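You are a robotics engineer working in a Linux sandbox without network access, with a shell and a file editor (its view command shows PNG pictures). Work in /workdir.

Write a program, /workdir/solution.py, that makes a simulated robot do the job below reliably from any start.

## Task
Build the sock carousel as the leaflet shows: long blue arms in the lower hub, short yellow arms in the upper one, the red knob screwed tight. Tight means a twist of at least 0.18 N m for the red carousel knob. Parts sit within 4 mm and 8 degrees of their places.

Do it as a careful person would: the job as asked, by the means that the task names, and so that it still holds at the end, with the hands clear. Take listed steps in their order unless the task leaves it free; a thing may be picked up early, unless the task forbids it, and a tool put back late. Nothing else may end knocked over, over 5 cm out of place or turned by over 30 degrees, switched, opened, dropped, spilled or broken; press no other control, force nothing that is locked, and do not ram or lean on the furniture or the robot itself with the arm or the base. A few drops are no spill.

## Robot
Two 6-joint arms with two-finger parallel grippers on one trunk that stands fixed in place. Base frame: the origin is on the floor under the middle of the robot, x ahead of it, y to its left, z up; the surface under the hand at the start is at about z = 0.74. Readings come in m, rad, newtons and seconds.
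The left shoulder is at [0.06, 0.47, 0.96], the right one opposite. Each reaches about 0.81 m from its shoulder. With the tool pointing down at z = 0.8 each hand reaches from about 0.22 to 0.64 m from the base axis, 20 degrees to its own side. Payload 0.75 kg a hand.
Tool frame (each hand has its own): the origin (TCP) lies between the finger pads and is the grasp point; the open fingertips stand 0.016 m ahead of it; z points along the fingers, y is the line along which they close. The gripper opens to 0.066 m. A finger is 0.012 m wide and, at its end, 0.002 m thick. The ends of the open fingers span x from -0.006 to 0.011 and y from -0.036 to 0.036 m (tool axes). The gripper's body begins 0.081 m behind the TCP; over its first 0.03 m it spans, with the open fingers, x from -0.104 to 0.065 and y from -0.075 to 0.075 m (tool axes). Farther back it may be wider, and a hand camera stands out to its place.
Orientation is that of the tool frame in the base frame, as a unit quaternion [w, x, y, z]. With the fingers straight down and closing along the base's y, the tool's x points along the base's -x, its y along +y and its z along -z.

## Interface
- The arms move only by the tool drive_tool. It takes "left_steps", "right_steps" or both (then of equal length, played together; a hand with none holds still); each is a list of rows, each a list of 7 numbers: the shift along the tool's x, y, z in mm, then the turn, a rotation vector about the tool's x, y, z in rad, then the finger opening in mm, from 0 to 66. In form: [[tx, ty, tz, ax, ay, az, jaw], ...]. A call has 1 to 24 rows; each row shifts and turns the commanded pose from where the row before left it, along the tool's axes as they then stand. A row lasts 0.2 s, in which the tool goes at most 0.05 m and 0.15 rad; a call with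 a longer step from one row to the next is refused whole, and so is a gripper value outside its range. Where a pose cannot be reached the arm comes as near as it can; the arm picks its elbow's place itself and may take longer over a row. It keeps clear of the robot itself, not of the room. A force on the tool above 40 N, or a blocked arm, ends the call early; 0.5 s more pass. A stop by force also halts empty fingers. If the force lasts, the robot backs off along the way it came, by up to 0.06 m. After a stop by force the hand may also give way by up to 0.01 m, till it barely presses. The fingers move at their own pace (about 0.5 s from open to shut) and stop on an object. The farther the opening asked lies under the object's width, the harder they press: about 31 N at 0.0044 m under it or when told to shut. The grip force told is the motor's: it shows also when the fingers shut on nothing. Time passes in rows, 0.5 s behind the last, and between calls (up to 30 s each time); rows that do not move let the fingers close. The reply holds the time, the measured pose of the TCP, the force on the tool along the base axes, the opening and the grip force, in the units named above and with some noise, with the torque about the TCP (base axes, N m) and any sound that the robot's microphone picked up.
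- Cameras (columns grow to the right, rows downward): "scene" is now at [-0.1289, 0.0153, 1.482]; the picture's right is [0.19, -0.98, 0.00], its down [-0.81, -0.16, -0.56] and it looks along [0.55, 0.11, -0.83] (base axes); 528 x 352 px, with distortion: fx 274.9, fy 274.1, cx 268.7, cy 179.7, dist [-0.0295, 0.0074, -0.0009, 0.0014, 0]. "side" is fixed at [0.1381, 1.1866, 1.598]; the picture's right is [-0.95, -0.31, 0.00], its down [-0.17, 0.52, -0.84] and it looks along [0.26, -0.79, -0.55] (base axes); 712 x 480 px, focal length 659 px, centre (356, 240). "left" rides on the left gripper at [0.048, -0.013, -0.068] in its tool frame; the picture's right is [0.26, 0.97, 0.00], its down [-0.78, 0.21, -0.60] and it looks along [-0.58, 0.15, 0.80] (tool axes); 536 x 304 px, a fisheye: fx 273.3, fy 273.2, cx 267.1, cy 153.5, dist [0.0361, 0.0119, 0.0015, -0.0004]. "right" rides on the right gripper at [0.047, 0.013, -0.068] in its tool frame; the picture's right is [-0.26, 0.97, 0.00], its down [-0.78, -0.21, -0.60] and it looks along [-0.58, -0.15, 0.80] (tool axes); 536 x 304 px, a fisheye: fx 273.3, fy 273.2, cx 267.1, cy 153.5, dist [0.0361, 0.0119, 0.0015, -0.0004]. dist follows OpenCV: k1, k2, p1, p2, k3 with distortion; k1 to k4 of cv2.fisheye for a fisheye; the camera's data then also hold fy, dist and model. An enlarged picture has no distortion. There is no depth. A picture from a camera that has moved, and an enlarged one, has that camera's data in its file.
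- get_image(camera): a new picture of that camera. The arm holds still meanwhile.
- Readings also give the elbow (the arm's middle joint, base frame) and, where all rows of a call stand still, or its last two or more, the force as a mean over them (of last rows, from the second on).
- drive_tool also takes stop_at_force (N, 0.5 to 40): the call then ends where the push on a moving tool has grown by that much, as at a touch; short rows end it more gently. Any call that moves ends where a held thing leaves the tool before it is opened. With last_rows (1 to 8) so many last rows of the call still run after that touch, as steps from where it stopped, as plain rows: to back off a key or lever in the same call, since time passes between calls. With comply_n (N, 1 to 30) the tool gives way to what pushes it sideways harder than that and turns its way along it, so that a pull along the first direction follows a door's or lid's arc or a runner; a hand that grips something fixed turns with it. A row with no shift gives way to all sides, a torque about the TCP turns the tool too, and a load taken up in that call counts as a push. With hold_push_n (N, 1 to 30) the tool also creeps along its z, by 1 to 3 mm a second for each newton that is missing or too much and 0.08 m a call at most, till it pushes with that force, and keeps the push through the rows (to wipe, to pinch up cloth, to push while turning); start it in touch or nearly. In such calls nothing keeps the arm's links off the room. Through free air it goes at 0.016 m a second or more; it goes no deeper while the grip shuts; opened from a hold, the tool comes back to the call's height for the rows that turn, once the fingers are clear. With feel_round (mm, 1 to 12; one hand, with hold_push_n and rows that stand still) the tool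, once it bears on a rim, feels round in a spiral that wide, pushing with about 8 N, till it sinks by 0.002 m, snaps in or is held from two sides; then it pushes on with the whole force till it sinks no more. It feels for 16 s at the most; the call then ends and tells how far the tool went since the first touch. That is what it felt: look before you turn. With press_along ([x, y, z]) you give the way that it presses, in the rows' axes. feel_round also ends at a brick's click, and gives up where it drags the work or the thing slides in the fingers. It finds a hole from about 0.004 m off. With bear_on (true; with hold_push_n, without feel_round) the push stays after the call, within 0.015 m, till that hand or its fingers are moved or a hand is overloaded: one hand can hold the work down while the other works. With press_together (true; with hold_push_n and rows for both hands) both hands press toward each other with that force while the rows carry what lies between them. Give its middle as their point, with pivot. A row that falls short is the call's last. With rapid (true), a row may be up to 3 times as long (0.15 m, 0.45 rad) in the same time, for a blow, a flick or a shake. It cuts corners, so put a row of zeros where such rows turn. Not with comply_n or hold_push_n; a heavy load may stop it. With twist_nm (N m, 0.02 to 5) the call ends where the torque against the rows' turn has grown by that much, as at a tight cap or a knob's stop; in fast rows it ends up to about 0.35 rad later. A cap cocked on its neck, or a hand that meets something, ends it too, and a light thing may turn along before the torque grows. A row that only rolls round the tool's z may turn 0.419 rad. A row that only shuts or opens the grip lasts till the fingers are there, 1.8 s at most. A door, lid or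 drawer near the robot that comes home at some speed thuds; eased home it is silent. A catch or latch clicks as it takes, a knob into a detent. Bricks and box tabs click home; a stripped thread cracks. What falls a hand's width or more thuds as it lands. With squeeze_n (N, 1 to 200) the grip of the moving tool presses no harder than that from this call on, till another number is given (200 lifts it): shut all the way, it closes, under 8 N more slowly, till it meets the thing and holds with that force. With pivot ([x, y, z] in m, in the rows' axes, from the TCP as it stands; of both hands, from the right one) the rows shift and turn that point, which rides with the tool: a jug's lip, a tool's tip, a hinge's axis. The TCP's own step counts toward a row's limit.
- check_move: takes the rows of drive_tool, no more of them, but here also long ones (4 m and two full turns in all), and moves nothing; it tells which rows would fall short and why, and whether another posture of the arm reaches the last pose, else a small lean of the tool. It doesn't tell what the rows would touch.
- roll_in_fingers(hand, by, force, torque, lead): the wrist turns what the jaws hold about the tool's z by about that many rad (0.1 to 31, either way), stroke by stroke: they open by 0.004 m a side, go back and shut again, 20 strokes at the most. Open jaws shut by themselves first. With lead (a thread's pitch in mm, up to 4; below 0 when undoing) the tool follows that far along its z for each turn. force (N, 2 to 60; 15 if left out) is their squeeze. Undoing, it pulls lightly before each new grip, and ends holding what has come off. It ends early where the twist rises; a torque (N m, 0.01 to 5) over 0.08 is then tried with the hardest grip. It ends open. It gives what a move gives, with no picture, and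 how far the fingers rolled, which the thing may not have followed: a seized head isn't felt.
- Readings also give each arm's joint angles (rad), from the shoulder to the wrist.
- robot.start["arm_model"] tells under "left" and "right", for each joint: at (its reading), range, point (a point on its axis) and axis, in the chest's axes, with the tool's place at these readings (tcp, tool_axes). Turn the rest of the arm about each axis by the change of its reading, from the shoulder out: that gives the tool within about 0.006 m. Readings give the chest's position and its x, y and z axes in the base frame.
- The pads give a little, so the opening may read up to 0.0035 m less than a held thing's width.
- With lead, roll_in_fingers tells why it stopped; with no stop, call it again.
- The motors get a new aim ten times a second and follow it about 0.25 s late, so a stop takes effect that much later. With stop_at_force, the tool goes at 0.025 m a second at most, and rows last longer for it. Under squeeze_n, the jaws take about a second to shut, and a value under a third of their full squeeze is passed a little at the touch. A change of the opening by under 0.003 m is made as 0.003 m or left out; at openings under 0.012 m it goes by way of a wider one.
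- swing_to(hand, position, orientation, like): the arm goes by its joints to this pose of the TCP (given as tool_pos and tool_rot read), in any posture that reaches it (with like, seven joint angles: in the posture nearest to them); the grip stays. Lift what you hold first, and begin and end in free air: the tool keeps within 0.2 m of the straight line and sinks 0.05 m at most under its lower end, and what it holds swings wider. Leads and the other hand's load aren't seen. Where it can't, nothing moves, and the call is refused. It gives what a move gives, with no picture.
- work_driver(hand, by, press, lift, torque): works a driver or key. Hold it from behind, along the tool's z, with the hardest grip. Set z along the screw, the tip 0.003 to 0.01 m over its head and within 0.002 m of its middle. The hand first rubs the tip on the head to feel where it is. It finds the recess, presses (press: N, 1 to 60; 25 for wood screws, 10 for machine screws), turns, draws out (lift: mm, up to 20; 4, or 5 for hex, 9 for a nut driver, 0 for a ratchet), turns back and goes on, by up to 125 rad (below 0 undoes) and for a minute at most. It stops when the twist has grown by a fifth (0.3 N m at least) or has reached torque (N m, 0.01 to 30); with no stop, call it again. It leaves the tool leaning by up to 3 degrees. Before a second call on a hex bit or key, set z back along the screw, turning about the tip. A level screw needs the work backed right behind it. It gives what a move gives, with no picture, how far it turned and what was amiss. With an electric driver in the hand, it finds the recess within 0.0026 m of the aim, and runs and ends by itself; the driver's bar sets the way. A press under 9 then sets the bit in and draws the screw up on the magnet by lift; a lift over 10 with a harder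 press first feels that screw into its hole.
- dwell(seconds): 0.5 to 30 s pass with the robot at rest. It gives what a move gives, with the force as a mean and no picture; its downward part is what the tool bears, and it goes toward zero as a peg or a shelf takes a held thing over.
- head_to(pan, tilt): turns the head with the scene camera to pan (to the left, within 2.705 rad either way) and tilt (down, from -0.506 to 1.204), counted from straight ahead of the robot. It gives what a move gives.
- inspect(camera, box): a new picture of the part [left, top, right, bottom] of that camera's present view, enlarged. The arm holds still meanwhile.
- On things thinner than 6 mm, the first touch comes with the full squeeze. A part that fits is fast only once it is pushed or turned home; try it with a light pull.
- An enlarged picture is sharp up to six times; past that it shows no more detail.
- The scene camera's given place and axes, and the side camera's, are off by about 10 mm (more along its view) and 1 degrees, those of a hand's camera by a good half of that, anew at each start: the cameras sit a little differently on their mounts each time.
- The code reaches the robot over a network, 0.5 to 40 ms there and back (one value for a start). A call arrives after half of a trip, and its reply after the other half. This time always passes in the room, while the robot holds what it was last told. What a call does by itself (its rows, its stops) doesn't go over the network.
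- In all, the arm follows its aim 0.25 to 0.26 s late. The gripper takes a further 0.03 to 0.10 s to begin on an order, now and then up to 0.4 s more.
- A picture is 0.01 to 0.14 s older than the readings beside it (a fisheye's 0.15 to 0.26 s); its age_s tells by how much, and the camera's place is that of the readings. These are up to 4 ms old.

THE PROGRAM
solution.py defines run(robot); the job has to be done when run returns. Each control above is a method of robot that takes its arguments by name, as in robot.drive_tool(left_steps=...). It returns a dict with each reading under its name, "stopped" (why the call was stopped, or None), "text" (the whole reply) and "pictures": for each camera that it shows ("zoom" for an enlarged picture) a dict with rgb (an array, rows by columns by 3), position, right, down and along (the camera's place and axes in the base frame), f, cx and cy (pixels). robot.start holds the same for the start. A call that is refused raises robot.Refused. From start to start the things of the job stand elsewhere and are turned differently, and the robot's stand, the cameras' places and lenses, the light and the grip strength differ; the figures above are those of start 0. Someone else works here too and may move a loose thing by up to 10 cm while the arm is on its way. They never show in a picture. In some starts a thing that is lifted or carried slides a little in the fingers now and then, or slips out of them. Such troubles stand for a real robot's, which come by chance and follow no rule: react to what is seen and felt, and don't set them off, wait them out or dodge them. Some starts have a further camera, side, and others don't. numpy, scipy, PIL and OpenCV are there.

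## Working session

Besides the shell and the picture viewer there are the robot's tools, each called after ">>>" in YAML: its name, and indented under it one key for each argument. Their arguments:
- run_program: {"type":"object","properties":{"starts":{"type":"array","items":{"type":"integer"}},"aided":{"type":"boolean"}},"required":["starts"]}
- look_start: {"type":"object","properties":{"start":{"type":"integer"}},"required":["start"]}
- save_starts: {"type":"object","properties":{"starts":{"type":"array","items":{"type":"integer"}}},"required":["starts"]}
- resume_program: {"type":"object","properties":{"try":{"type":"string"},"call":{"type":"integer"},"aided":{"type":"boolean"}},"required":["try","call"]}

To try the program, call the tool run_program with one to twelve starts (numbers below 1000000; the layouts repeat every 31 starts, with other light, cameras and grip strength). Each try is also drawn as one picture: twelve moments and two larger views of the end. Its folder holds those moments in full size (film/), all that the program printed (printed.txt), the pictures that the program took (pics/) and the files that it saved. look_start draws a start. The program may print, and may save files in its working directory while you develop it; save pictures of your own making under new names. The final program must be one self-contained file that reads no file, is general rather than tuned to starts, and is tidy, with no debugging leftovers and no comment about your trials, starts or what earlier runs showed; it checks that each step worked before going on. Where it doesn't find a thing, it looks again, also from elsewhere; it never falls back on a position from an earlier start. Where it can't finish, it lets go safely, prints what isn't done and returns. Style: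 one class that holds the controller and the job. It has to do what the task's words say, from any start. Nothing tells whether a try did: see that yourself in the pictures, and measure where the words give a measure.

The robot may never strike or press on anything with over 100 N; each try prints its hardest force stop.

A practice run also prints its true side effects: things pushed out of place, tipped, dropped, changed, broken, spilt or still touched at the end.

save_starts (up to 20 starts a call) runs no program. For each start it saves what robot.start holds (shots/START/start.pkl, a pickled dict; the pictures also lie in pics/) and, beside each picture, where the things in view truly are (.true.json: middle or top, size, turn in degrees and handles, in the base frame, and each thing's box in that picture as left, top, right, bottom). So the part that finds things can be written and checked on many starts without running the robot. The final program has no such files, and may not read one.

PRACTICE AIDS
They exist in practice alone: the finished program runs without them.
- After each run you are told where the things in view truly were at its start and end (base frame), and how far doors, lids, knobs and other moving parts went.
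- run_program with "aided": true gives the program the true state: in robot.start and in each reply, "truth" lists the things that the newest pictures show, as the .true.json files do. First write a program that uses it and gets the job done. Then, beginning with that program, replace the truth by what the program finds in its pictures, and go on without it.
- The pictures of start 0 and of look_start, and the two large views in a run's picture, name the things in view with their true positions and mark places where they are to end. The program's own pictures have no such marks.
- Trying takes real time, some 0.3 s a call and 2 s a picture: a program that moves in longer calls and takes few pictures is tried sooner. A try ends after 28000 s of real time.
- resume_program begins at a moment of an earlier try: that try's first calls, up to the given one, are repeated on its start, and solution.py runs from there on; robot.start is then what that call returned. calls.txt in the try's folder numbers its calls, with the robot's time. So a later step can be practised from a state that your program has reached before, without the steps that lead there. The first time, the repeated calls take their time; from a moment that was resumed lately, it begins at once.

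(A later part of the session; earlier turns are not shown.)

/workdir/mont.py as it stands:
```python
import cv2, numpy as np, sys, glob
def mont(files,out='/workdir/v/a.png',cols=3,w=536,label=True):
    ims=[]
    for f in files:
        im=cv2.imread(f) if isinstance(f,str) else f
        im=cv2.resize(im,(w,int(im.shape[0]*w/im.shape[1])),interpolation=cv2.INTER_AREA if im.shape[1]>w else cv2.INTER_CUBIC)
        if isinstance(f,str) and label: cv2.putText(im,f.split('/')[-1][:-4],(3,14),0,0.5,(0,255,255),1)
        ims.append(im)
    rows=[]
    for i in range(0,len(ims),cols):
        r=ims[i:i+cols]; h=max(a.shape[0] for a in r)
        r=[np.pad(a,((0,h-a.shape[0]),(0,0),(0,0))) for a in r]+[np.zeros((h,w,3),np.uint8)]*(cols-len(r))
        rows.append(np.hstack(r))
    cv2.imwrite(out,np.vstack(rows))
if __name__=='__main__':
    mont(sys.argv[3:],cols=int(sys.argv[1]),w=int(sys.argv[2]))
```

```bash
cd /workdir; grep -n -B14 -A8 "passed its limit" runs/030_start89/log.txt | cut -c1-200; for r in 113 80; do echo == $r; grep -B14 -A6 "hub slipped" runs/030_start$r/log.txt | grep -v TEXT| cut -c1-180; done
```

```text
507-  creep [-0.4  0.2 -3. ] cmd [ 0.2 -0.3 -3.3] -> [-1.2  0.2 -2.7] F [-12.0, 1.5, 10.6] ex 3.1
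508- sink False 14.6 of 25.0 extra calls -2
509-  glide right [ 477. -479.  805.] miss [ 1.  -1.   0.7] [-0.5  0.2  0.1] q [-23.  54.  83.  51.  79. 130.] F [-2.5, 1.7, -4.2] w 19.8
510-PUT yellow arm [ 503. -419.  758.] tilt 35
511- examine 142 yellow arm 0.93 [ 497.4 -411.   742.7] hd -148 tilt 91
512-plan yellow arm [ 497. -411.  743.] ('right', 'left', (63.0, 4.7, 0, 0), (30, 4.7, -30, 0), 'room 1.2 cost 46', array([  5.,  40., 102.,  -1.,  37., 153.])) 7.6s
513- locate 144 arm 1.00 133 [ 496.71 -410.72  742.66] [ 0.38  0.    0.6  -0.   -0.12 -0.  ]
514-  glide right [ 439. -442.  778.] miss [ 0.1  0.  -0.2] [ 0.1 -0.   0.3] q [  5.  37. 103.  -1.  41. 153.] F [2.2, 0.3, 4.1] w 29.9
515-  creep [ 0.1  0.  -5.2] cmd [ 0.1 -0.2 -5.3] -> [ 0.8  0.1 -0. ] F [1.4, -0.1, 2.8] ex 0.7
516-  creep [ 0.8  0.1 -9. ] cmd [ 7.4  1.3 -6.1] -> [-0.  -0.1  0.4] F [-8.1, -1.1, 3.4] ex 1.1
517-  creep [-0.  -0.1 -7.6] cmd [ -6.6  -2.3 -10.4] -> [-1.9 -0.1 -0. ] F [2.1, 1.1, 3.1] ex 1.8
518-  creep [-1.9 -0.1 -1. ] cmd [-1.5  1.9 -0.1] -> [ 0.2 -0.2  0.1] F [3.5, 0.5, 3.3] ex 1.8
519-  creep [ 0.  -0.1 -4.5] cmd [-0.5 -1.8 -5.6] -> [-0.3  0.3 -3.9] F [0.4, -0.2, 18.4] ex 3.9
520- deeper [ 0.3 -0.3 -0.6]
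521:STOP drive_tool stopped in row 1 (right hand): the force on the tool passed its limit at 40 N (the readings are from after the stop); the commanded pose is now the measured one
522:TEXT 942 drive_tool stops so far: 1, the hardest at 40 N | stopped in row 1 (right hand): the force on the tool passed its limit at 40 N (the readings are from after the stop); the commanded pose 
523-  jaw right (0, 200) 16.1 0.1 [-3.9  6.8  0.3]
524-TEXT 943 drive_tool stops so far: 1, the hardest at 40 N
525-TEXT 944 drive_tool stops so far: 1, the hardest at 40 N
526-  glide right [ 439. -442.  798.] miss [-1.1 -7.7 -9.3] [-0.2 -0.2  0.6] q [  6.  33. 101.  -1.  46. 153.] F [-0.6, 0.0, -6.3] w 29.7
527-PRINT Setback: the yellow arm was missed. ['add_arm', 'fetch', 'pick_up', 'take']
528-TEXT 945 swing_to stops so far: 1, the hardest at 40 N
529-TEXT 946 swing_to stops so far: 1, the hardest at 40 N
530-TEXT 947 swing_to stops so far: 1, the hardest at 40 N
== 113
 height 102 spool 0.1 [0.82 0.9 ] cam [ 4.2  2.3 -4.6]
confirm spool True
CHECKPOINT 9 call 663 t 885.6 real 1769 cpu 180 mem 311
STEP 10 the yellow hub
 examine 103 yellow hub 0.99 [ 500.9 -204.9  744.8] hd 44 tilt 0
plan yellow hub [ 501. -205.  745.] ('right', 'right', (17, 50, 6), (17, 50, 6), 'room 5.1 cost 10', array([ 38.,  49., 104.,  45., -26., -26.])) 0.8s
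 locate 105 hub 0.97 210 [ 500.68 -204.71  744.83] [ 0.01  0.31 -0.01 -0.02 -0.   -0.01]
  glide right [ 498. -206.  789.] miss [-0.   0.6 -0.8] [-0.3  0.   0.1] q [ 38.  45. 104.  51. -25. -32.] F [-5.0, -4.4, 4.9] w 66.1
  creep [-0.1  0.6 -5.8] cmd [-0.6  1.6 -5.9] -> [0.1 0.1 0.9] F [-4.7, -4.3, 5.2] ex 0.6
  creep [ 0.1  0.1 -8.1] cmd [ 1.3 -2.  -8.1] -> [ 0.7 -0.5 -0.5] F [-5.4, -3.8, 4.9] ex 1.1
  creep [ 0.7 -0.5 -8.5] cmd [ 0.7 -0.5 -8.5] -> [-0.   0.1  0. ] F [-6.0, -3.1, 4.7] ex 0.7
  jaw right (0, 200) 56.3 32.6 [ 1.6 -0.1  0.1]
STOP drive_tool stopped in row 5 (right hand): the held thing left the tool; the commanded pose is now the measured one
PRINT Setback: the yellow hub slipped out of the fingers. ['add_round', 'onto_rod', 'fetch', 'pick_up', 'glide', 'follow', 'drive', 'check', 'miss']
 locate 106 foot 0.67 52 [433.46 103.33 740.02] [-0.88 -5.62  0.02  0.08  0.05 -0.  ]
 find_turn 107 [0.3  0.8  0.65 0.96 0.96 0.99] [23.4 24.7 23.1 24.1 23.4 22.8]
 examine 109 yellow hub 1.00 [ 504.  -207.9  744.3] hd 44 tilt 0
 examine 110 yellow hub 0.99 [ 503.7 -207.7  745. ] hd 44 tilt 0
 examine 112 yellow hub 0.99 [ 503.7 -207.6  745.1] hd 44 tilt 0
plan yellow hub [ 504. -208.  745.] ('right', 'right', (17, 50, 6), (17, 50, 6), 'room 5.3 cost 11', array([ 38.,  49., 104.,  44., -26., -25.])) 0.7s
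== 80
plan yellow hub [ 489. -237.  745.] ('right', 'right', (17, 50, 6), (17, 50, 6), 'room 4.4 cost 16', array([ 43.,  49., 103.,  75., -37., -35.])) 1.3s
 locate 112 hub 0.85 144 [ 492.69 -238.49  745.15] [ 1.15 -4.14 -0.01 -0.01 -0.   -0.22]
  glide right [ 489. -238.  790.] miss [0.8 1.3 0.4] [0.4 0.  0. ] q [ 42.  45. 104.  78. -36. -40.] F [-4.9, -5.1, 4.4] w 65.5
  creep [ 0.8  1.3 -4.6] cmd [-0.2  3.3 -4.6] -> [-0.6 -1.  -1.2] F [-5.0, -5.0, 4.2] ex 0.7
  creep [-0.6 -1.  -2.2] cmd [-2.7 -5.7 -5. ] -> [-1.2  0.1 -0.9] F [1.3, 1.1, 3.0] ex 1.7
  creep [-1.2  0.1 -8.9] cmd [ 0.8  4.8 -6.2] -> [1.4 0.8 1.4] F [-4.3, -6.0, 4.5] ex 0.7
  creep [1.4 0.8 0.4] cmd [ 2.2 -0.6  0.1] -> [ 0.3 -0.5 -0. ] F [-5.2, -5.3, 4.1] ex 0.8
  creep [ 0.3 -0.5 -7. ] cmd [ 0.5 -0.8 -6.7] -> [-1.  -0.1 -1.6] F [-4.5, -2.9, 5.3] ex 1.8
  creep [-1.  -0.1 -2.6] cmd [-5.1 -1.  -5.2] -> [-2.  -1.2 -3. ] F [1.6, 1.2, 5.5] ex 5.3
  creep [-2.  -1.2 -3. ] cmd [-2.  -1.2 -3. ] -> [-2.2 -1.9 -2.9] F [2.8, 1.2, 7.5] ex 9.4
  creep [-2.2 -1.9 -2.9] cmd [-2.2 -1.9 -2.9] -> [-0.6 -0.5 -2.6] F [3.0, 2.7, 9.0] ex 10.9
  jaw right (0, 200) 55.0 33.0 [-0.  -0.3 -0. ]
STOP drive_tool stopped in row 5 (right hand): the held thing left the tool; the commanded pose is now the measured one
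PRINT Setback: the yellow hub slipped out of the fingers. ['add_round', 'onto_rod', 'fetch', 'pick_up', 'glide', 'follow', 'drive', 'check', 'miss']
 locate 113 foot 0.68 34 [433.13 117.36 739.91] [-5.17 -0.01 -0.09 -0.07 -0.03  0.  ]
 find_turn 114 [0.28 0.94 1.   0.95 0.72 0.97] [65.  63.7 64.5 65.5 64.9 63.1]
 examine 116 yellow hub 1.00 [ 493.4 -231.4  746.6] hd -13 tilt 2
 examine 117 yellow hub 0.97 [ 494.3 -233.3  745.6] hd 59 tilt 1
 examine 119 yellow hub 0.97 [ 494.2 -233.1  745.6] hd 59 tilt 1
plan yellow hub [ 494. -233.  746.] ('right', 'right', (17, 50, 6), (17, 50, 6), 'room 4.8 cost 20', array([ 45.,  52.,  97., -90.,  42., 138.])) 1.6s
```

```bash
cd /workdir; awk '/STEP 20/,/DONE/' runs/030_start86/log.txt | grep -v -E "refused|find_turn|CHECK|TEXT" | cut -c1-200 | tail -n +19; cd runs/030_start86; ls 25*.jpg 24[3-6]*.jpg 26*.jpg; python3 ../../mont.py 4 390 208_obs.jpg 209_obs.jpg 212_obs.jpg 215_obs.jpg 244_knob.jpg 252_conf.jpg 253_conf.jpg 254_knob.jpg 255_grip.jpg 256_grip.jpg 257_grip.jpg
```

```text
 roll (4, 23) q6 -164.0 [381.2 -53.6 991.3] F [1.6, 14.9, 14.1] T [-0.01, 0.17, 0.15] w 25.2
 roll (4, 23) q6 -160.1 [380.4 -52.7 991.1] F [0.7, 13.4, 16.8] T [-0.05, 0.18, 0.22] w 24.5
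 roll (4, 23) q6 -155.7 [380.6 -53.3 988.5] F [-0.5, 7.7, 5.5] T [-0.03, -0.08, 0.04] w 4.0
STOP drive_tool stopped in row 1 (right hand): the held thing left the tool; the commanded pose is now the measured one
 roll (4, 23) q6 -155.3 [377.4 -51.9 988.1] F [-7.1, -2.8, -2.8] T [0.1, -0.18, 0.03] w 0.0
 grip 257 [ 0. -0. -0. -0. -0. -0.]
  creep [ 4.1 -6.5  3.5] cmd [ 6.7 -8.8  9.8] -> [ 3.2 -2.6  1.5] F [-8.8, -6.7, -6.3] ex 5.2
  creep [ 3.2 -2.6  1.5] cmd [ 3.2 -2.6  1.5] -> [ 3.1 -2.1 -0.1] F [-13.0, -9.5, -8.2] ex 8.5
  creep [ 3.1 -2.1 -0.1] cmd [ 2.1 -3.4 -1.2] -> [ 2.6 -1.7 -0.2] F [-1.2, 6.7, 1.1] ex 11.1
  jaw right (0,) 24.5 20.2 [-0.8  1.7  0.5]
PRINT Setback: the knob was missed. ['tighten_knob', 'grip_knob']
  glide right [ 379.  -54. 1041.] miss [ 0.1 -1.4  0.6] [ 0.  -0.2 -0. ] q [  52.   52.   21.    1.  108. -167.] F [-10.9, -13.9, -7.7] w 34.2
 locate 258 foot 0.51 3 [383.96 -47.22 739.74] [-0.55 12.25 -0.26 -0.03  0.01  0.  ]
 locate 263 knob 0.82 78 [390.37 -40.06 965.19] [-0.46  9.6  -0.19  0.    0.    0.01]
  glide right [390. -40. 992.] miss [0.5 0.1 2.8] [0.1 0.4 0.2] q [  52.   54.   27.    0.  100. -165.] F [6.1, 5.7, 4.7] w 65.9
 grip 264 [-0.5 -0.5 -3.1 -0.3  0.1  0. ]
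  creep [-0.9  0.3  1.8] cmd [-1.7  2.3  2.6] -> [ 0.8 -0.4 -2.2] F [-3.8, -6.1, -5.1] ex 0.2
  creep [ 0.8 -0.4 -2.2] cmd [ 3.  -3.3 -2.5] -> [-0.2 -0.2 -1.5] F [10.9, 16.6, 5.3] ex 3.2
  jaw right (0,) 28.8 21.0 [-0.   0.2 -1.3]
 roll (4, 16) q6 -161.7 [390.  -39.8 989.3] F [11.4, 16.6, 7.5] T [-0.44, 0.06, 0.12] w 28.8
 roll (4, 16) q6 -158.4 [390.  -40.  989.4] F [8.7, 13.8, 10.8] T [-0.45, 0.02, 0.3] w 28.8
 roll (4, 16) q6 -154.4 [390.1 -40.2 989.3] F [9.6, 12.7, 12.5] T [-0.26, 0.13, 0.3] w 28.8
 height 265 knob -0.0 [0.79 0.93] cam [-5.4 -6.8  4. ]
confirm knob True
DONE
243_turn.jpg
244_knob.jpg
245_grip.jpg
246_grip.jpg
250_grip.jpg
251_grip.jpg
252_conf.jpg
253_conf.jpg
254_knob.jpg
255_grip.jpg
256_grip.jpg
257_grip.jpg
258_foot.jpg
259_turn.jpg
260_turn.jpg
261_turn.jpg
262_turn.jpg
263_knob.jpg
264_grip.jpg
265_conf.jpg
```

View /workdir/v/a.png

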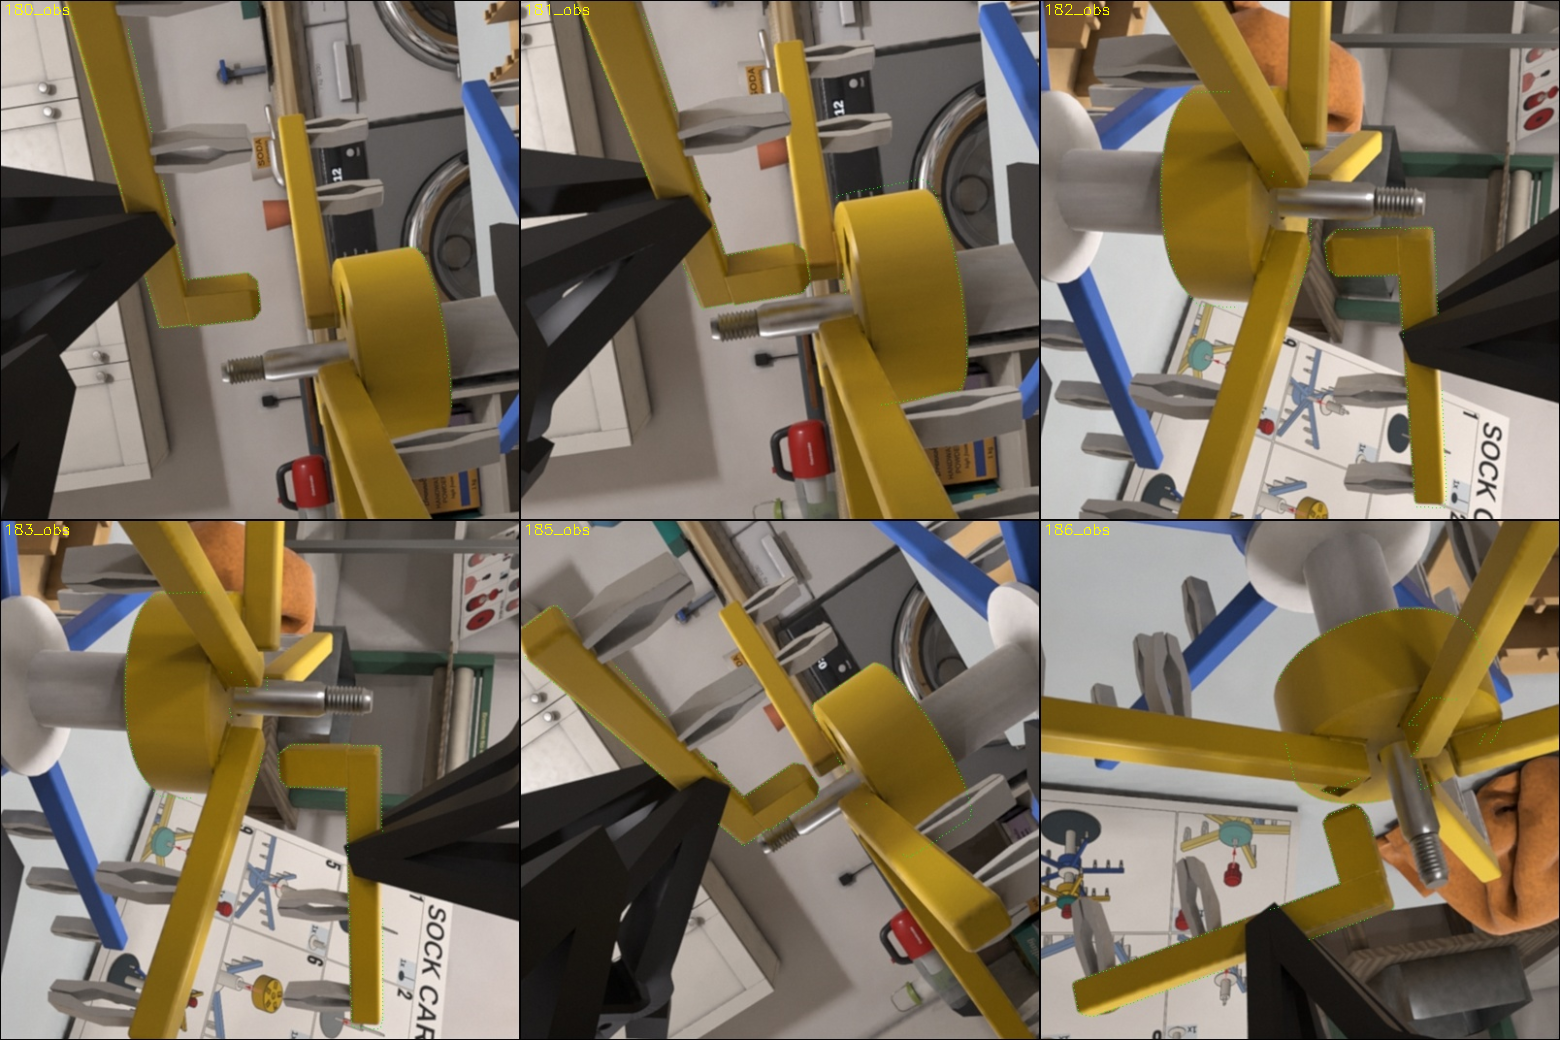

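```bash
cd /workdir; for r in 80 84 86; do echo == $r; grep -E -B4 -A7 "is not where it was|no longer in its place" runs/030_start$r/log.txt | grep -v -E "TEXT|creep|refused|find_turn|CHECK"| cut -c1-170; done; sed -n '/def examine/,/def find_again/p' src/60_finding.py
```

```text
== 80
confirm blue arm True
STEP 9 the spool
 examine 90 spool -0.05 [ 492.3 -365.4  779.6] hd -60 tilt 110
PRINT Setback: the spool is not where it was. ['add_round', 'onto_rod', 'fetch', 'examine_or_miss', 'miss']
 locate 92 foot 0.68 41 [433.08 117.19 740.03] [-8.85  1.08  0.03 -0.08 -0.02  0.  ]
 examine 95 spool 0.21 [ 675.1 -529.6  769. ] hd -120 tilt 110
 examine 96 spool 0.35 [713.1 315.  778.3] hd 120 tilt 110
 examine 98 spool 0.83 [ 496.5 -112.2  747.4] hd -0 tilt 1
 examine 100 spool 0.87 [ 497.5 -114.5  745.9] hd 1 tilt 1
 examine 102 spool 0.82 [ 495.7 -112.8  746.5] hd -0 tilt 1
--
STEP 16 the cover
 examine 191 cover 0.94 [ 483.7 -318.8  745.2] hd -0 tilt 0
plan cover [ 484. -319.  745.] ('right', 'right', (15, 50, 11), (15, 50, 11), 'room 5.4 cost 24', array([ 22.,  43., 121.,  10., -35.,  -4.])) 0.4s
 locate 193 cover 0.46 -9 [ 490.33 -320.06  745.23] [ 6.58 -1.26 -0.05  0.   -0.    0.06]
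PRINT Setback: the cover is no longer in its place. ['add_round', 'onto_rod', 'fetch', 'pick_up', 'take', 'glance']
 locate 194 foot 0.56 12 [433.43 116.98 740.08] [-9.21 -4.17  0.08 -0.05 -0.01  0.  ]
 examine 199 cover 0.94 [ 483.8 -318.7  745.2] hd -1 tilt 1
plan cover [ 484. -319.  745.] ('right', 'right', (15, 50, 11), (15, 50, 11), 'room 5.3 cost 23', array([ 15.,  43., 121., -19., -35.,   6.])) 0.3s
 locate 201 cover 0.40 -23 [ 490.5  -318.17  745.21] [ 6.69  0.63 -0.06  0.   -0.    0.02]
PRINT Setback: the cover is no longer in its place. ['add_round', 'onto_rod', 'fetch', 'pick_up', 'take', 'glance']
 locate 202 foot 0.74 37 [433.33 117.59 739.91] [-0.1   0.61 -0.09 -0.07 -0.02 -0.  ]
 examine 207 cover 0.94 [ 483.7 -318.6  745. ] hd 1 tilt 1
plan cover [ 484. -319.  745.] ('right', 'right', (15, 50, 11), (15, 50, 11), 'room 5.3 cost 24', array([ 30.,  44., 119.,  40., -36., -15.])) 0.3s
 locate 209 cover 0.49 -1 [ 490.45 -322.47  744.99] [ 6.71 -3.96 -0.07 -0.   -0.   -0.13]
  glide right [ 476. -319.  791.] miss [ 0.  -0.1 -0.8] [ 0.1 -0.2 -0.1] q [ 30.  39. 120.  43. -33. -19.] F [-3.2, -2.2, 3.7] w 65.8
== 84
rough [370.   -29.47 740.  ] knob m0.70; post e271 dy0 dt90 m0.32; spool e8 dy0 dt102 m0.83
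 locate 2 hub 0.93 229 [623.78 423.9  741.15] [-20.78  14.74   0.54   2.48   1.11   0.87]
 locate 3 hub 0.09 -284 [649.09 417.21 737.06] [ 10.52 -23.99  -3.97   2.38   3.62   1.78]
 locate 4 hub 0.14 -160 [669.62 442.8  740.26] [ 43.37 -23.98  -1.17   0.6   -0.33   2.29]
PRINT Setback: the blue hub is no longer in its place. ['prepare', 'calibrate_all', 'calibrate_on']
rough [370.   -29.75 740.  ] foot e27 dy0 dt0 m0.70; blue hub e51 dy0 dt2 m0.96; knob m0.75; blue arm e17 dy1 dt3 m0.97; blue arm e17 dy1 dt2 m1.00; blue arm e23 dy1 dt2 
 locate 6 hub 0.97 264 [679.05 450.71 740.43] [-25.55  16.88   0.37   1.63   1.21  -0.9 ]
 locate 7 hub 1.00 361 [675.14 435.36 741.3 ] [-14.4   -6.56   1.14  -0.89  -0.08  -0.5 ]
 locate 8 hub 0.95 293 [680.11 437.   743.26] [-1.17 -0.17 -0.27 -0.03  0.13 -0.08]
 locate 9 hub 0.97 306 [681.97 436.85 740.76] [-0.03 -0.11  0.07 -0.    0.07  0.01]
 locate 10 hub 0.96 305 [681.94 437.48 740.56] [ 0.57  0.27  0.04 -0.01 -0.02 -0.13]
 locate 11 hub 1.00 359 [681.19 437.49 738.62] [0.14 0.52 0.03 0.23 0.01 0.06]
--
confirm blue arm True
STEP 9 the spool
 examine 119 spool 0.42 [ 394.7 -350.   770.7] hd -170 tilt 105
PRINT Setback: the spool is not where it was. ['add_round', 'onto_rod', 'fetch', 'examine_or_miss', 'miss']
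 locate 121 foot 0.70 46 [ 439.22 -116.55  740.22] [-6.11 -6.98  0.22  0.    0.01  0.  ]
 examine 124 spool 0.69 [ 374.5 -222.9  768.5] hd 152 tilt 103
 examine 125 spool 0.89 [ 395.3 -231.4  737.5] hd -1 tilt 0
 examine 127 spool 0.87 [ 395.  -231.6  737.3] hd -0 tilt 0
plan spool [ 395. -232.  737.] ('right', 'right', (42, 32, 6), (42, 32, 6), 'room 8.0 cost 6', array([  22.,   48.,   86.,   33.,   64., -132.])) 2.7s
 locate 129 spool 0.81 182 [ 395.73 -231.71  737.33] [ 0.78 -0.12 -0.01  0.01  0.02  0.01]
== 86
confirm blue arm True
STEP 9 the spool
 examine 112 spool 0.36 [ 501.4 -438.2  766.6] hd -30 tilt 111
PRINT Setback: the spool is not where it was. ['add_round', 'onto_rod', 'fetch', 'examine_or_miss', 'miss']
 locate 114 foot 0.63 43 [385.58 -60.03 739.89] [ 0.49  0.24 -0.11  0.08 -0.02  0.  ]
 examine 117 spool 0.55 [ 376.9 -478.3  794.5] hd -179 tilt 176
 examine 118 spool 0.87 [ 397.9 -502.   738.6] hd 0 tilt 0
 examine 120 spool 0.89 [ 397.9 -502.1  738.5] hd -1 tilt 0
plan spool [ 398. -502.  739.] ('right', 'right', (42, 25, 6), (42, 25, 6), 'room 8.0 cost 6', array([ -16.,   40.,   99.,   20.,   61., -147.])) 2.6s
 locate 122 spool 0.86 216 [ 398.57 -502.33  738.53] [ 0.65 -0.22 -0.    0.    0.04 -0.27]
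    def examine(self, thing):
        """Finds a loose part afresh in two close pictures; False if it is no longer there."""
        middle, points = carry(thing.pose, thing.shape.middle), carry(thing.pose, thing.shape.key)
        hand = self.nearest_first(thing)[0]
        home, span = heading(hand.shoulder - middle), 110 + 1.2 * thing.shape.radius
        side = home + wrap(heading(thing.pose[:3, 0]) + 90 - home, 180) if thing.shape.kind == "arm" else home
        screens = screens_of([other for other in self.things + self.boards if other is not thing])
        self.open(hand)
        shots = [self.look(hand, points, span, bearing + self.daring * self.random.normal(), rise, 25, screens=screens)
                 for bearing, rise in ((side, 42), (home, 88))]
        shots = [shot for shot in shots if shot]
        self.things.remove(thing)
        self.sag = 0
        found = self.search(thing.name, shots, norm(PLAN[..., :2] - middle[:2], axis=2) < 30) if shots else None
        self.things.append(thing)
        thing.match = found.match if found else 0
        there = thing.match > max(0.55, 0 if thing.shape.colour else 0.75 - self.daring / 100)
        if there:
            thing.pose = found.pose
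        return there

    def views_of_table(self):
        """Sets of pictures that together show the whole table, with the region that each is good for."""
        yield [self.overview(TABLE_VIEW)], self.area(1) | self.area(0) | self.area(-1)
        for hand, y in (self.left, 330), (self.right, -330), (self.left, 110), (self.right, -110):
            middle = self.front + (170, y, 0)
            points = block((-150, 150), (-130, 130), (0,)) + middle
            shots = [self.look(hand, points, 300, bearing * hand.side, rise, 40, 170) for bearing, rise in ((180, 85), (90, 50))]
            self.park(hand)
            if any(shots):
                yield list(filter(None, shots)), (np.abs(PLAN - middle)[..., :2] < 190).all(-1) & self.on_table(PLAN, 10)

    def found_on_table(self, thing):
        """Looks all over the table for a lost part."""
        for hand in self.hands:
            self.park(hand)
        for shots, region in self.views_of_table():
            found = self.search(thing.name, shots, region)
            if found.match > 0.5:
                thing.pose = found.pose
                self.things.append(thing)
                there = self.examine(thing)
                self.things.remove(thing)
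                if there:
                    return True
        return False

    def find_again(self, thing):
```

```bash
cd /workdir; cat build.sh; wc -l src/*.py core.py; cat solution.py; cat src/70_handling.py
```

```text
#!/bin/sh
cd /workdir; cat src/*.py > core.py; python3 -c "import core"
   190 src/10_geometry.py
    63 src/20_shapes.py
   183 src/25_models.py
   278 src/30_vision.py
    20 src/32_mosaic.py
   148 src/35_search.py
   306 src/40_motion.py
    81 src/50_looking.py
    66 src/55_calibrating.py
   195 src/60_finding.py
   338 src/70_handling.py
   440 src/75_placing.py
   208 src/80_arms.py
    94 src/90_job.py
  2610 core.py
  5220 total
import sys; sys.path.insert(0,'/workdir')
from exp import *
def run(robot): go(robot)

    # ------------------------------------------------------------------------ taking and leaving

    def fine(self, hand, pose):
        """The posture for a tool pose if the arm can be guided finely in it; an empty hand plans with a reserve."""
        reserve = 0 if hand.held else 3
        q = inverse(hand, pose, 4 + reserve)
        return q if q is not None and abs(q[4]) > 12 + reserve and q[2] > 21 + 2 * reserve else None

    def sweep(self, hand, q, goal, cloud, jaw):
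        """The least room along a straight move, and the posture at its end."""
        path = self.line(hand, q, goal, 10)
        if path is None:
            return -np.inf, q
        return min(self.clearance(hand, step, cloud, jaw, None, 8) for step in path), path[-1]

    def way_to(self, hand, q, cloud, jaw):
        """The best straight approach to a posture: its room (endless if it is no bottleneck) and where it begins."""
        tool, enough, best = forward(hand, q), self.clearance(hand, q, cloud, jaw, None, 5) - 1, (-np.inf, None)
        for back in at(z=42) @ tool, tool @ at(z=-50), at(z=35) @ tool @ at(z=-30), tool @ at(z=-75):
            room, above = self.sweep(hand, q, back, cloud, jaw)
            if room > best[0] and above[4] * np.sign(q[4]) > 8 and self.clearance(hand, above, cloud, jaw, None, 8) > 6:
                if room > enough:
                    return np.inf, above
                best = room, above
        return best

    def reach_for(self, hand, thing, grasp, cloud):
        """How to get to a grasp and lift the thing: the room there is, the opening and the posture before it."""
        tool = thing.pose @ grasp.tool
        q, least = inverse(hand, tool, 6), max(0.3 - self.daring / 7, -2)
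        if q is None or abs(q[4]) < 8 or self.clearance(hand, q, cloud, grasp.width + 5, None, 8) < least:
            return None
        own = carry(thing.pose, thing.shape.points)
        for jaw in sorted({min(66, grasp.width + spare) for spare in (20, 13, 9)}, reverse=True):
            room = min(self.clearance(hand, q, cloud, gape, None, 8) for gape in (jaw, grasp.width + 5, grasp.width))
            if room < least or self.clearance(hand, q, own, jaw, None, 8) < least + 0.2:
                continue
            if not self.other(hand).held and self.sweep(hand, q, at(z=45) @ tool, cloud, grasp.width)[0] < least:
                return None
            way, above = self.way_to(hand, q, np.vstack([cloud, own]), jaw)
            if way > least:
                room = min(room, way)
                cost = 60 / (max(room, 0) + 1) - 60 / 9 - 20 * min(room, 0) + 25 * (jaw < min(66, grasp.width + 13))
                return Record(hand=hand, grasp=grasp, room=room, jaw=jaw, above=above, q=q, cost=cost)
        return None

    def choose_grasp(self, hand, thing, later):
        """The best way to take a thing, given what each grasp will cost later; None if there is none."""
        other, choice = self.other(hand), grasps(thing.name)
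        cloud = self.obstacles(hand, [thing], other.q if other.held else self.park_posture(other))
        tools = thing.pose @ np.array([grasp.tool for grasp in choice])
        ends = (tools @ np.c_[LOW_CORNERS, np.ones(len(LOW_CORNERS))].T).transpose(0, 2, 1)[..., :3].reshape(-1, 3)
        clear = (ends[:, 2] > self.floor(ends)).reshape(len(choice), -1).all(1)
        options = []
        for k in np.flatnonzero(clear & (norm(tools[:, :3, 3] - hand.shoulder, axis=1) < 800)):
            q = inverse(hand, tools[k], 6)
            if q is not None:
                cost = choice[k].cost + later(hand, choice[k]) + strain(q) / 2 + max(48 - q[2], 0)
                options.append((cost + self.daring * self.random.random(), choice[k]))
        best, least = None, np.inf
        for cost, grasp in sorted(options, key=lambda option: option[0]):
            if cost >= least:
                break
            plan = self.reach_for(hand, thing, grasp, cloud)
            if plan and cost + plan.cost < least:
                plan.cost += cost
                best, least = plan, plan.cost
        return best

    def approach(self, hand, tool, via):
        """Brings the empty hand from a place before a pose to it; gives how far it stays off."""
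        tip, back = np.array([0.0, 0, 10]), unit(via - tool[:3, 3])
        self.glide(hand, at(*back * 22) @ tool)

        def error(rest):
            return worth_mending(hand, carry(tool, tip) + back * rest - carry(hand.pose, tip))

        for rest in 17, 8, 0:
            for again in range(2 if rest else 4):
                self.creep(hand, tip, carry(hand.pose, tip) + error(rest - bool(again)))
                blocked = (error(rest) + self.excess(hand)) @ back < -10
                if blocked or norm(error(rest)) < 1.5:
                    break
            if blocked or norm(error(rest)) > 6:
                break
        return norm(error(0))

    def glance(self, hand, thing):
        """Looks whether a thing is still where the hand is about to take it, and refines its pose."""
        shot = self.snap(hand, carry(thing.pose, thing.shape.key), 18)
        shot.screens += screens_of([other for other in self.things + self.boards if other is not thing])
        shot.doubt, seen = (0.2, 0.05), Record(shape=thing.shape, pose=thing.pose)
        if self.locate(seen, shot, 13, doubt=((2, 2, 0.03), (0.03, 0.03, 1))) > 0.5:
            self.set_pose(thing, seen.pose)
        elif seen.score < -8 and self.daring < 10 and not thing.fitted:
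            raise RuntimeError("the %s is no longer in its place" % thing.name)

    def set_pose(self, thing, pose):
        thing.pose = pose
        for hand in self.hands:
            if hand.held is thing:
                hand.grip = inv(hand.pose) @ pose

    def bottom_out(self, hand, thing, grasp):
        """Lets fingertips that would hold by little sink on, as far as what the thing lies on allows."""
        deeper, tip = thing.pose[:3, :3] @ grasp.deeper, np.array([0.0, 0, 16])
        others = np.vstack([carry(other.pose, other.shape.points) for other in self.things if other is not thing])
        room = room_round(hand_bodies(grasp.width), carry(inv(at(*deeper) @ hand.pose), others), 8)
        if room > 0 and norm(self.excess(hand)) < 4:
            self.creep(hand, tip, carry(hand.pose, tip) + deeper)
        excess = self.excess(hand)
        if norm(excess) > 4:
            self.shift(hand, 2.5 * unit(excess) - excess)

    def take(self, thing, plan, squeeze=200):
        """Closes a hand on a thing."""
        hand = plan.hand
        self.set_jaw(hand, max(plan.jaw, 40))
        self.travel(hand, plan.above)
        if self.other(hand).held is not thing:
            self.glance(hand, thing)
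        elif thing.shape.kind != "arm":
            self.refit(hand, thing, 0.5)
        hand.jaw = plan.jaw
        tool = thing.pose @ plan.grasp.tool
        if self.approach(hand, tool, tool[:3, 3] + (forward(hand, plan.above) - forward(hand, plan.q))[:3, 3]) < 4:
            if plan.grasp.deeper.any():
                self.bottom_out(hand, thing, plan.grasp)
            self.set_jaw(hand, 0, squeeze)
            if abs(hand.width - plan.grasp.width + 1.2) < 3:
                hand.held, hand.grip = thing, gripped(inv(hand.pose) @ thing.pose, plan.grasp)
                hand.span, hand.grasp = hand.width, plan.grasp
                return
            self.set_jaw(hand, plan.jaw)
        self.glide(hand, forward(hand, plan.above))
        raise RuntimeError("the %s was missed" % thing.name)

    def pivots(self, hand):
        """The poses that a held thing takes if it turns between the pads, and the doubt that the pads leave."""
        grip = gripped(hand.grip, hand.grasp)
        pads = at(2, 0, 8)
        poses = [hand.pose @ pads @ ry(turn) @ inv(pads) @ grip for turn in (0, -3, 3, -6, 6, -10, 10, -15, 15, -21, 21)]
        return poses, spread((2, 0.03, 2), (0.1, 3, 0.1), inv(pads) @ grip)

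    def refit(self, hand, thing, tilt):
        """Measures a round part that is between the fingers, with the doubt about its tilt in degrees."""
        shot = self.snap(hand, carry(thing.pose, thing.shape.key))
        shot.doubt, seen = (0.05, 0.02), Record(shape=thing.shape, pose=thing.pose)
        seen.pose = best_move(seen, [shot], across(shot, seen, 10))
        fit([seen], [spread(2, tilt)], [shot], (24, 18, 12, 8, 5, 3, 2))
        if seen.match > 0.5:
            self.set_pose(thing, seen.pose)

    def measure_grip(self, hand):
        """Looks how a round part lies in the fingers; an arm shows too little of itself for that."""
        if hand.held.shape.kind != "arm":
            self.refit(hand, hand.held, 2)

    def relax(self, hand):
        """Takes the strain out of an arm whose hand is held by something."""
        self.shift(hand, forward(hand, self.lead(hand, hand.q, 0))[:3, 3] - forward(hand, hand.aim)[:3, 3])

    def let_go(self, hand, spare=11):
        """Opens the hand and takes it away."""
        hand.held = None
        self.set_jaw(hand, min(66, hand.width + spare))
        self.withdraw(hand)

    def withdraw(self, hand):
        """Takes the open hand away from a thing by the way that has most room."""
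        cloud, tool = self.obstacles(hand), hand.pose
        level = unit(tool[:3, 2] * (1, 1, 0))
        goals = [tool @ at(z=-50), at(z=45) @ tool, at(z=25) @ tool @ at(z=-35), at(*(15 * UP - 50 * level)) @ tool,
                 tool @ at(z=-25), at(z=25) @ tool]
        ways = [self.sweep(hand, hand.q, goal, cloud, hand.jaw) for goal in goals]
        rooms = [min(room, 5) + self.clearance(hand, end, cloud, 0, None, 15) / 5 - 0.1 * k for k, (room, end) in enumerate(ways)]
        self.glide(hand, goals[int(np.argmax(rooms))])

    def free_spots(self, hand, thing):
        """Poses in which a thing would rest freely on the table or a board, the best first."""
        spots = block(self.front[0] + np.arange(50, 330, 20), np.arange(-540, 541, 20), (0,))
        reach = norm((spots - hand.shoulder)[:, :2], axis=1)
        merits = np.minimum(self.off_way(spots), 280) + np.minimum(spots[:, 0] - self.front[0], 110) / 2 - np.abs(reach - 400) / 4
        spots, merits = spots[reach < 600], merits[reach < 600]
        taken = self.obstacles(hand, other=self.park_posture(self.other(hand)))
        tree, found = cKDTree(taken[(taken[:, 2] > TABLE + BOARD_TOP + 7) & (taken[:, 2] < TABLE + 250), :2]), []
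        for (attitude, cost), bearing in itertools.product(attitudes(thing.shape, hand.grip), range(0, 360, 30)):
            rest = rz(bearing) @ attitude
            points = (spots[:, None] + carry(rest, thing.shape.key[::3]) * (1.1, 1.1, 1)).reshape(-1, 3)
            room = tree.query(points[:, :2], distance_upper_bound=45)[0].reshape(len(spots), -1).min(1)
            levels = (self.floor(points) + 100 * ~self.on_table(points, 30)).reshape(len(spots), -1)
            found += [(merits[k] + min(room[k], 45) - cost, at(*spots[k, :2], levels[k, 0]) @ rest)
                      for k in np.flatnonzero((room > 10) & (np.ptp(levels, axis=1) == 0) & (levels[:, 0] < STAND_TOP))]
        return [pose for _, pose in sorted(found, key=lambda option: -option[0])]

    def put_down(self, hand):
        """Sets what a hand holds on a free spot."""
        thing, cloud = hand.held, self.obstacles(hand, other=self.park_posture(self.other(hand)))
        for pose in self.free_spots(hand, thing)[::1 + self.daring // 5]:
            q = self.fine(hand, at(z=4) @ pose @ inv(hand.grip))
            if q is not None and strain(q) < 20 + self.daring and self.clearance(hand, q, cloud, hand.width, None, 8) > 0.5:
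                room, above = self.sweep(hand, q, at(z=46) @ forward(hand, q), cloud, min(66, hand.width + 11))
                if room > 2:
                    self.travel(hand, above)
                    self.glide(hand, at(z=8) @ forward(hand, q))
                    self.sink(hand, thing.shape.middle, [5, 4, 3, 3, 3, 3, 4], False)
                    self.relax(hand)
                    return self.let_go(hand)
        raise RuntimeError("no place to put the %s down" % thing.name)

    # ------------------------------------------------------------------------ fetching

    def takeovers(self, grip, width, wanted, margin=10):
        """Those of the wanted grasps, with their costs, that leave room for a hand which holds the thing."""
        points = carry(inv(grip), hand_points(min(66, width + 11)))
        return ((cost, grasp) for cost, grasp in wanted
                if room_round(hand_bodies(min(66, grasp.width + 20)), carry(grasp.grip, points), 12) > margin)

    def wanted(self, hand, thing, later):
        """The plain grasps that suit what a hand is to do later, the best first."""
        costs = [(later(hand, grasp), grasp) for grasp in grasps(thing.name) if not grasp.cost]
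        return sorted((option for option in costs if option[0] < np.inf), key=lambda option: option[0])

    def nearest_first(self, thing):
        return sorted(self.hands, key=lambda hand: norm(hand.shoulder - carry(thing.pose, thing.shape.middle)))

    def plan_take(self, thing, later=lambda hand, grasp: 0):
        """How the nearer hand, or else the other one, takes a thing; None if neither can."""
        points = carry(thing.pose, thing.shape.points)
        self.sag = np.clip(self.sag + (points[:, 2] - self.floor(points)).min(), -5, 0)
        return next(filter(None, (self.choose_grasp(hand, thing, later) for hand in self.nearest_first(thing))), None)

    def plan_fetch(self, thing, later):
        """Which hand takes a thing and how, and which one has it in the end and how; None if there is no way."""
        plan = self.plan_take(thing, later)
        if plan:
            return Record(**vars(plan), last=plan.hand, final=plan.grasp)
        wanted = functools.cache(lambda hand: self.wanted(self.other(hand), thing, later))
        found = {}

        def takeover(hand, grasp):
            if (hand, grasp.style) not in found:
                found[hand, grasp.style] = next(self.takeovers(grasp.grip, grasp.width, wanted(hand)[:150]), (np.inf, None))
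            return found[hand, grasp.style]

        plan = self.plan_take(thing, lambda hand, grasp: takeover(hand, grasp)[0])
        return plan and Record(**vars(plan), last=self.other(plan.hand), final=takeover(plan.hand, plan.grasp)[1])

    def pick_up(self, thing, plan):
        if plan is None:
            raise RuntimeError("the %s cannot be taken" % thing.name)
        self.take(thing, plan)
        self.glide(plan.hand, at(z=45) @ plan.hand.pose, free=False)
        self.sag = 0
        self.measure_grip(plan.hand)
        return plan.hand

    def fetch(self, thing, later, first=lambda plan: None):
        """Picks a loose part up, after what its plan needs first; gives the hand that then holds it as later suits."""
        for _ in range(2):
            self.examine_or_miss(thing)
            plan = self.plan_fetch(thing, later)
            if plan:
                first(plan)
                self.pick_up(thing, plan)
                if plan.last is not plan.hand:
                    self.hand_over(plan.hand, plan.last, later)
                return plan.last
            self.move_aside(thing)
        raise RuntimeError("the %s cannot be taken the right way" % thing.name)

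    def move_aside(self, thing):
        """Takes a part in any way and sets it on a free spot; if it lies under the arms, it turns these away first."""
        plan, middle = self.plan_take(thing), carry(thing.pose, thing.shape.middle)
        for hub in self.stack():
            if plan is None and hub.arms and norm((middle - hub.pose[:3, 3])[:2]) < 250:
                self.find_turn(self.left, hub)
                turn = wrap(heading(middle - hub.pose[:3, 3]) + 36 - heading(hub.pose[:3, 0]), 72)
                if abs(turn) > 6:
                    self.turn_hub(hub, turn)
                plan = self.plan_take(thing)
        self.put_down(self.pick_up(thing, plan))

    def examine_or_miss(self, thing):
        if not self.examine(thing):
            self.miss(thing, "is not where it was")

    def meeting(self, giver, taker, later, margin=10):
        """The posture in which a hand best offers its part to the other one, with a margin between them if it can."""
        thing, options = giver.held, []
        wanted = self.takeovers(giver.grip, giver.width, self.wanted(taker, thing, later), margin)
        wanted = list(itertools.islice(wanted, 10))
        places = block(self.front[0] + np.array([70, 140]), (-150, -60, 60, 170), (930, 1040, 1120))
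        for place, bearing, lean, roll in itertools.product(places, (-15, 20, 55, 90), (35, 65, 95), range(0, 360, 30)):
            tool = at(*place) @ rz(-bearing * giver.side) @ ry(180 - lean) @ rz(roll)
            q = inverse(giver, tool, 10)
            for cost, grasp in wanted if q is not None else ():
                other = self.fine(taker, tool @ giver.grip @ grasp.tool)
                if other is not None:
                    cost += strain(other) + strain(q) / 2 + place[2] / 20 + self.daring * self.random.random()
                    options.append((cost, q, other, grasp))
        clouds = {hand: self.obstacles(hand, [thing], self.park_posture(self.other(hand))) for hand in self.hands}
        free = ((q, grasp) for _, q, other, grasp in sorted(options, key=lambda option: option[0])
                if self.room(giver, q, clouds[giver]) > 30 and self.room(taker, other, clouds[taker]) > 20)
        best = 0, None
        for q, grasp in itertools.islice(free, 120):
            offered = Record(shape=thing.shape, pose=forward(giver, q) @ giver.grip)
            plan = self.reach_for(taker, offered, grasp, self.obstacles(taker, [thing], q))
            if plan and plan.room > best[0] + 0.5:
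                best = plan.room, q
            if best[0] > 7:
                break
        if best[1] is None and margin < 7:
            raise RuntimeError("the %s cannot be handed over" % thing.name)
        return self.meeting(giver, taker, later, margin - 2.5) if best[1] is None else best[1]

    def hand_over(self, giver, taker, later):
        thing = giver.held
        self.travel(giver, self.meeting(giver, taker, later))
        self.measure_grip(giver)
        shot = self.look(taker, carry(thing.pose, thing.shape.key), 190, heading(taker.shoulder - thing.pose[:3, 3]), 25, 20,
                         screens=self.screens(giver))
        seen = Record(shape=thing.shape, pose=thing.pose)
        if shot:
            poses, doubt = self.pivots(giver)
            believed, shot.doubt = shot.pose, (2, 0.1)
            register([seen], [[pose] for pose in poses], [shot])
            fit([seen], [doubt], [shot], (10, 7, 5, 3, 2))
            if seen.match > 0.5:
                self.set_pose(thing, believed @ inv(shot.pose) @ seen.pose)
        plan = self.choose_grasp(taker, thing, lambda hand, grasp: later(hand, grasp) + 10 * grasp.cost)
        if plan is None:
            raise RuntimeError("the %s cannot be taken over" % thing.name)
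        self.take(thing, plan)
        self.let_go(giver, 16)
        self.measure_grip(taker)
        self.park(giver)
```

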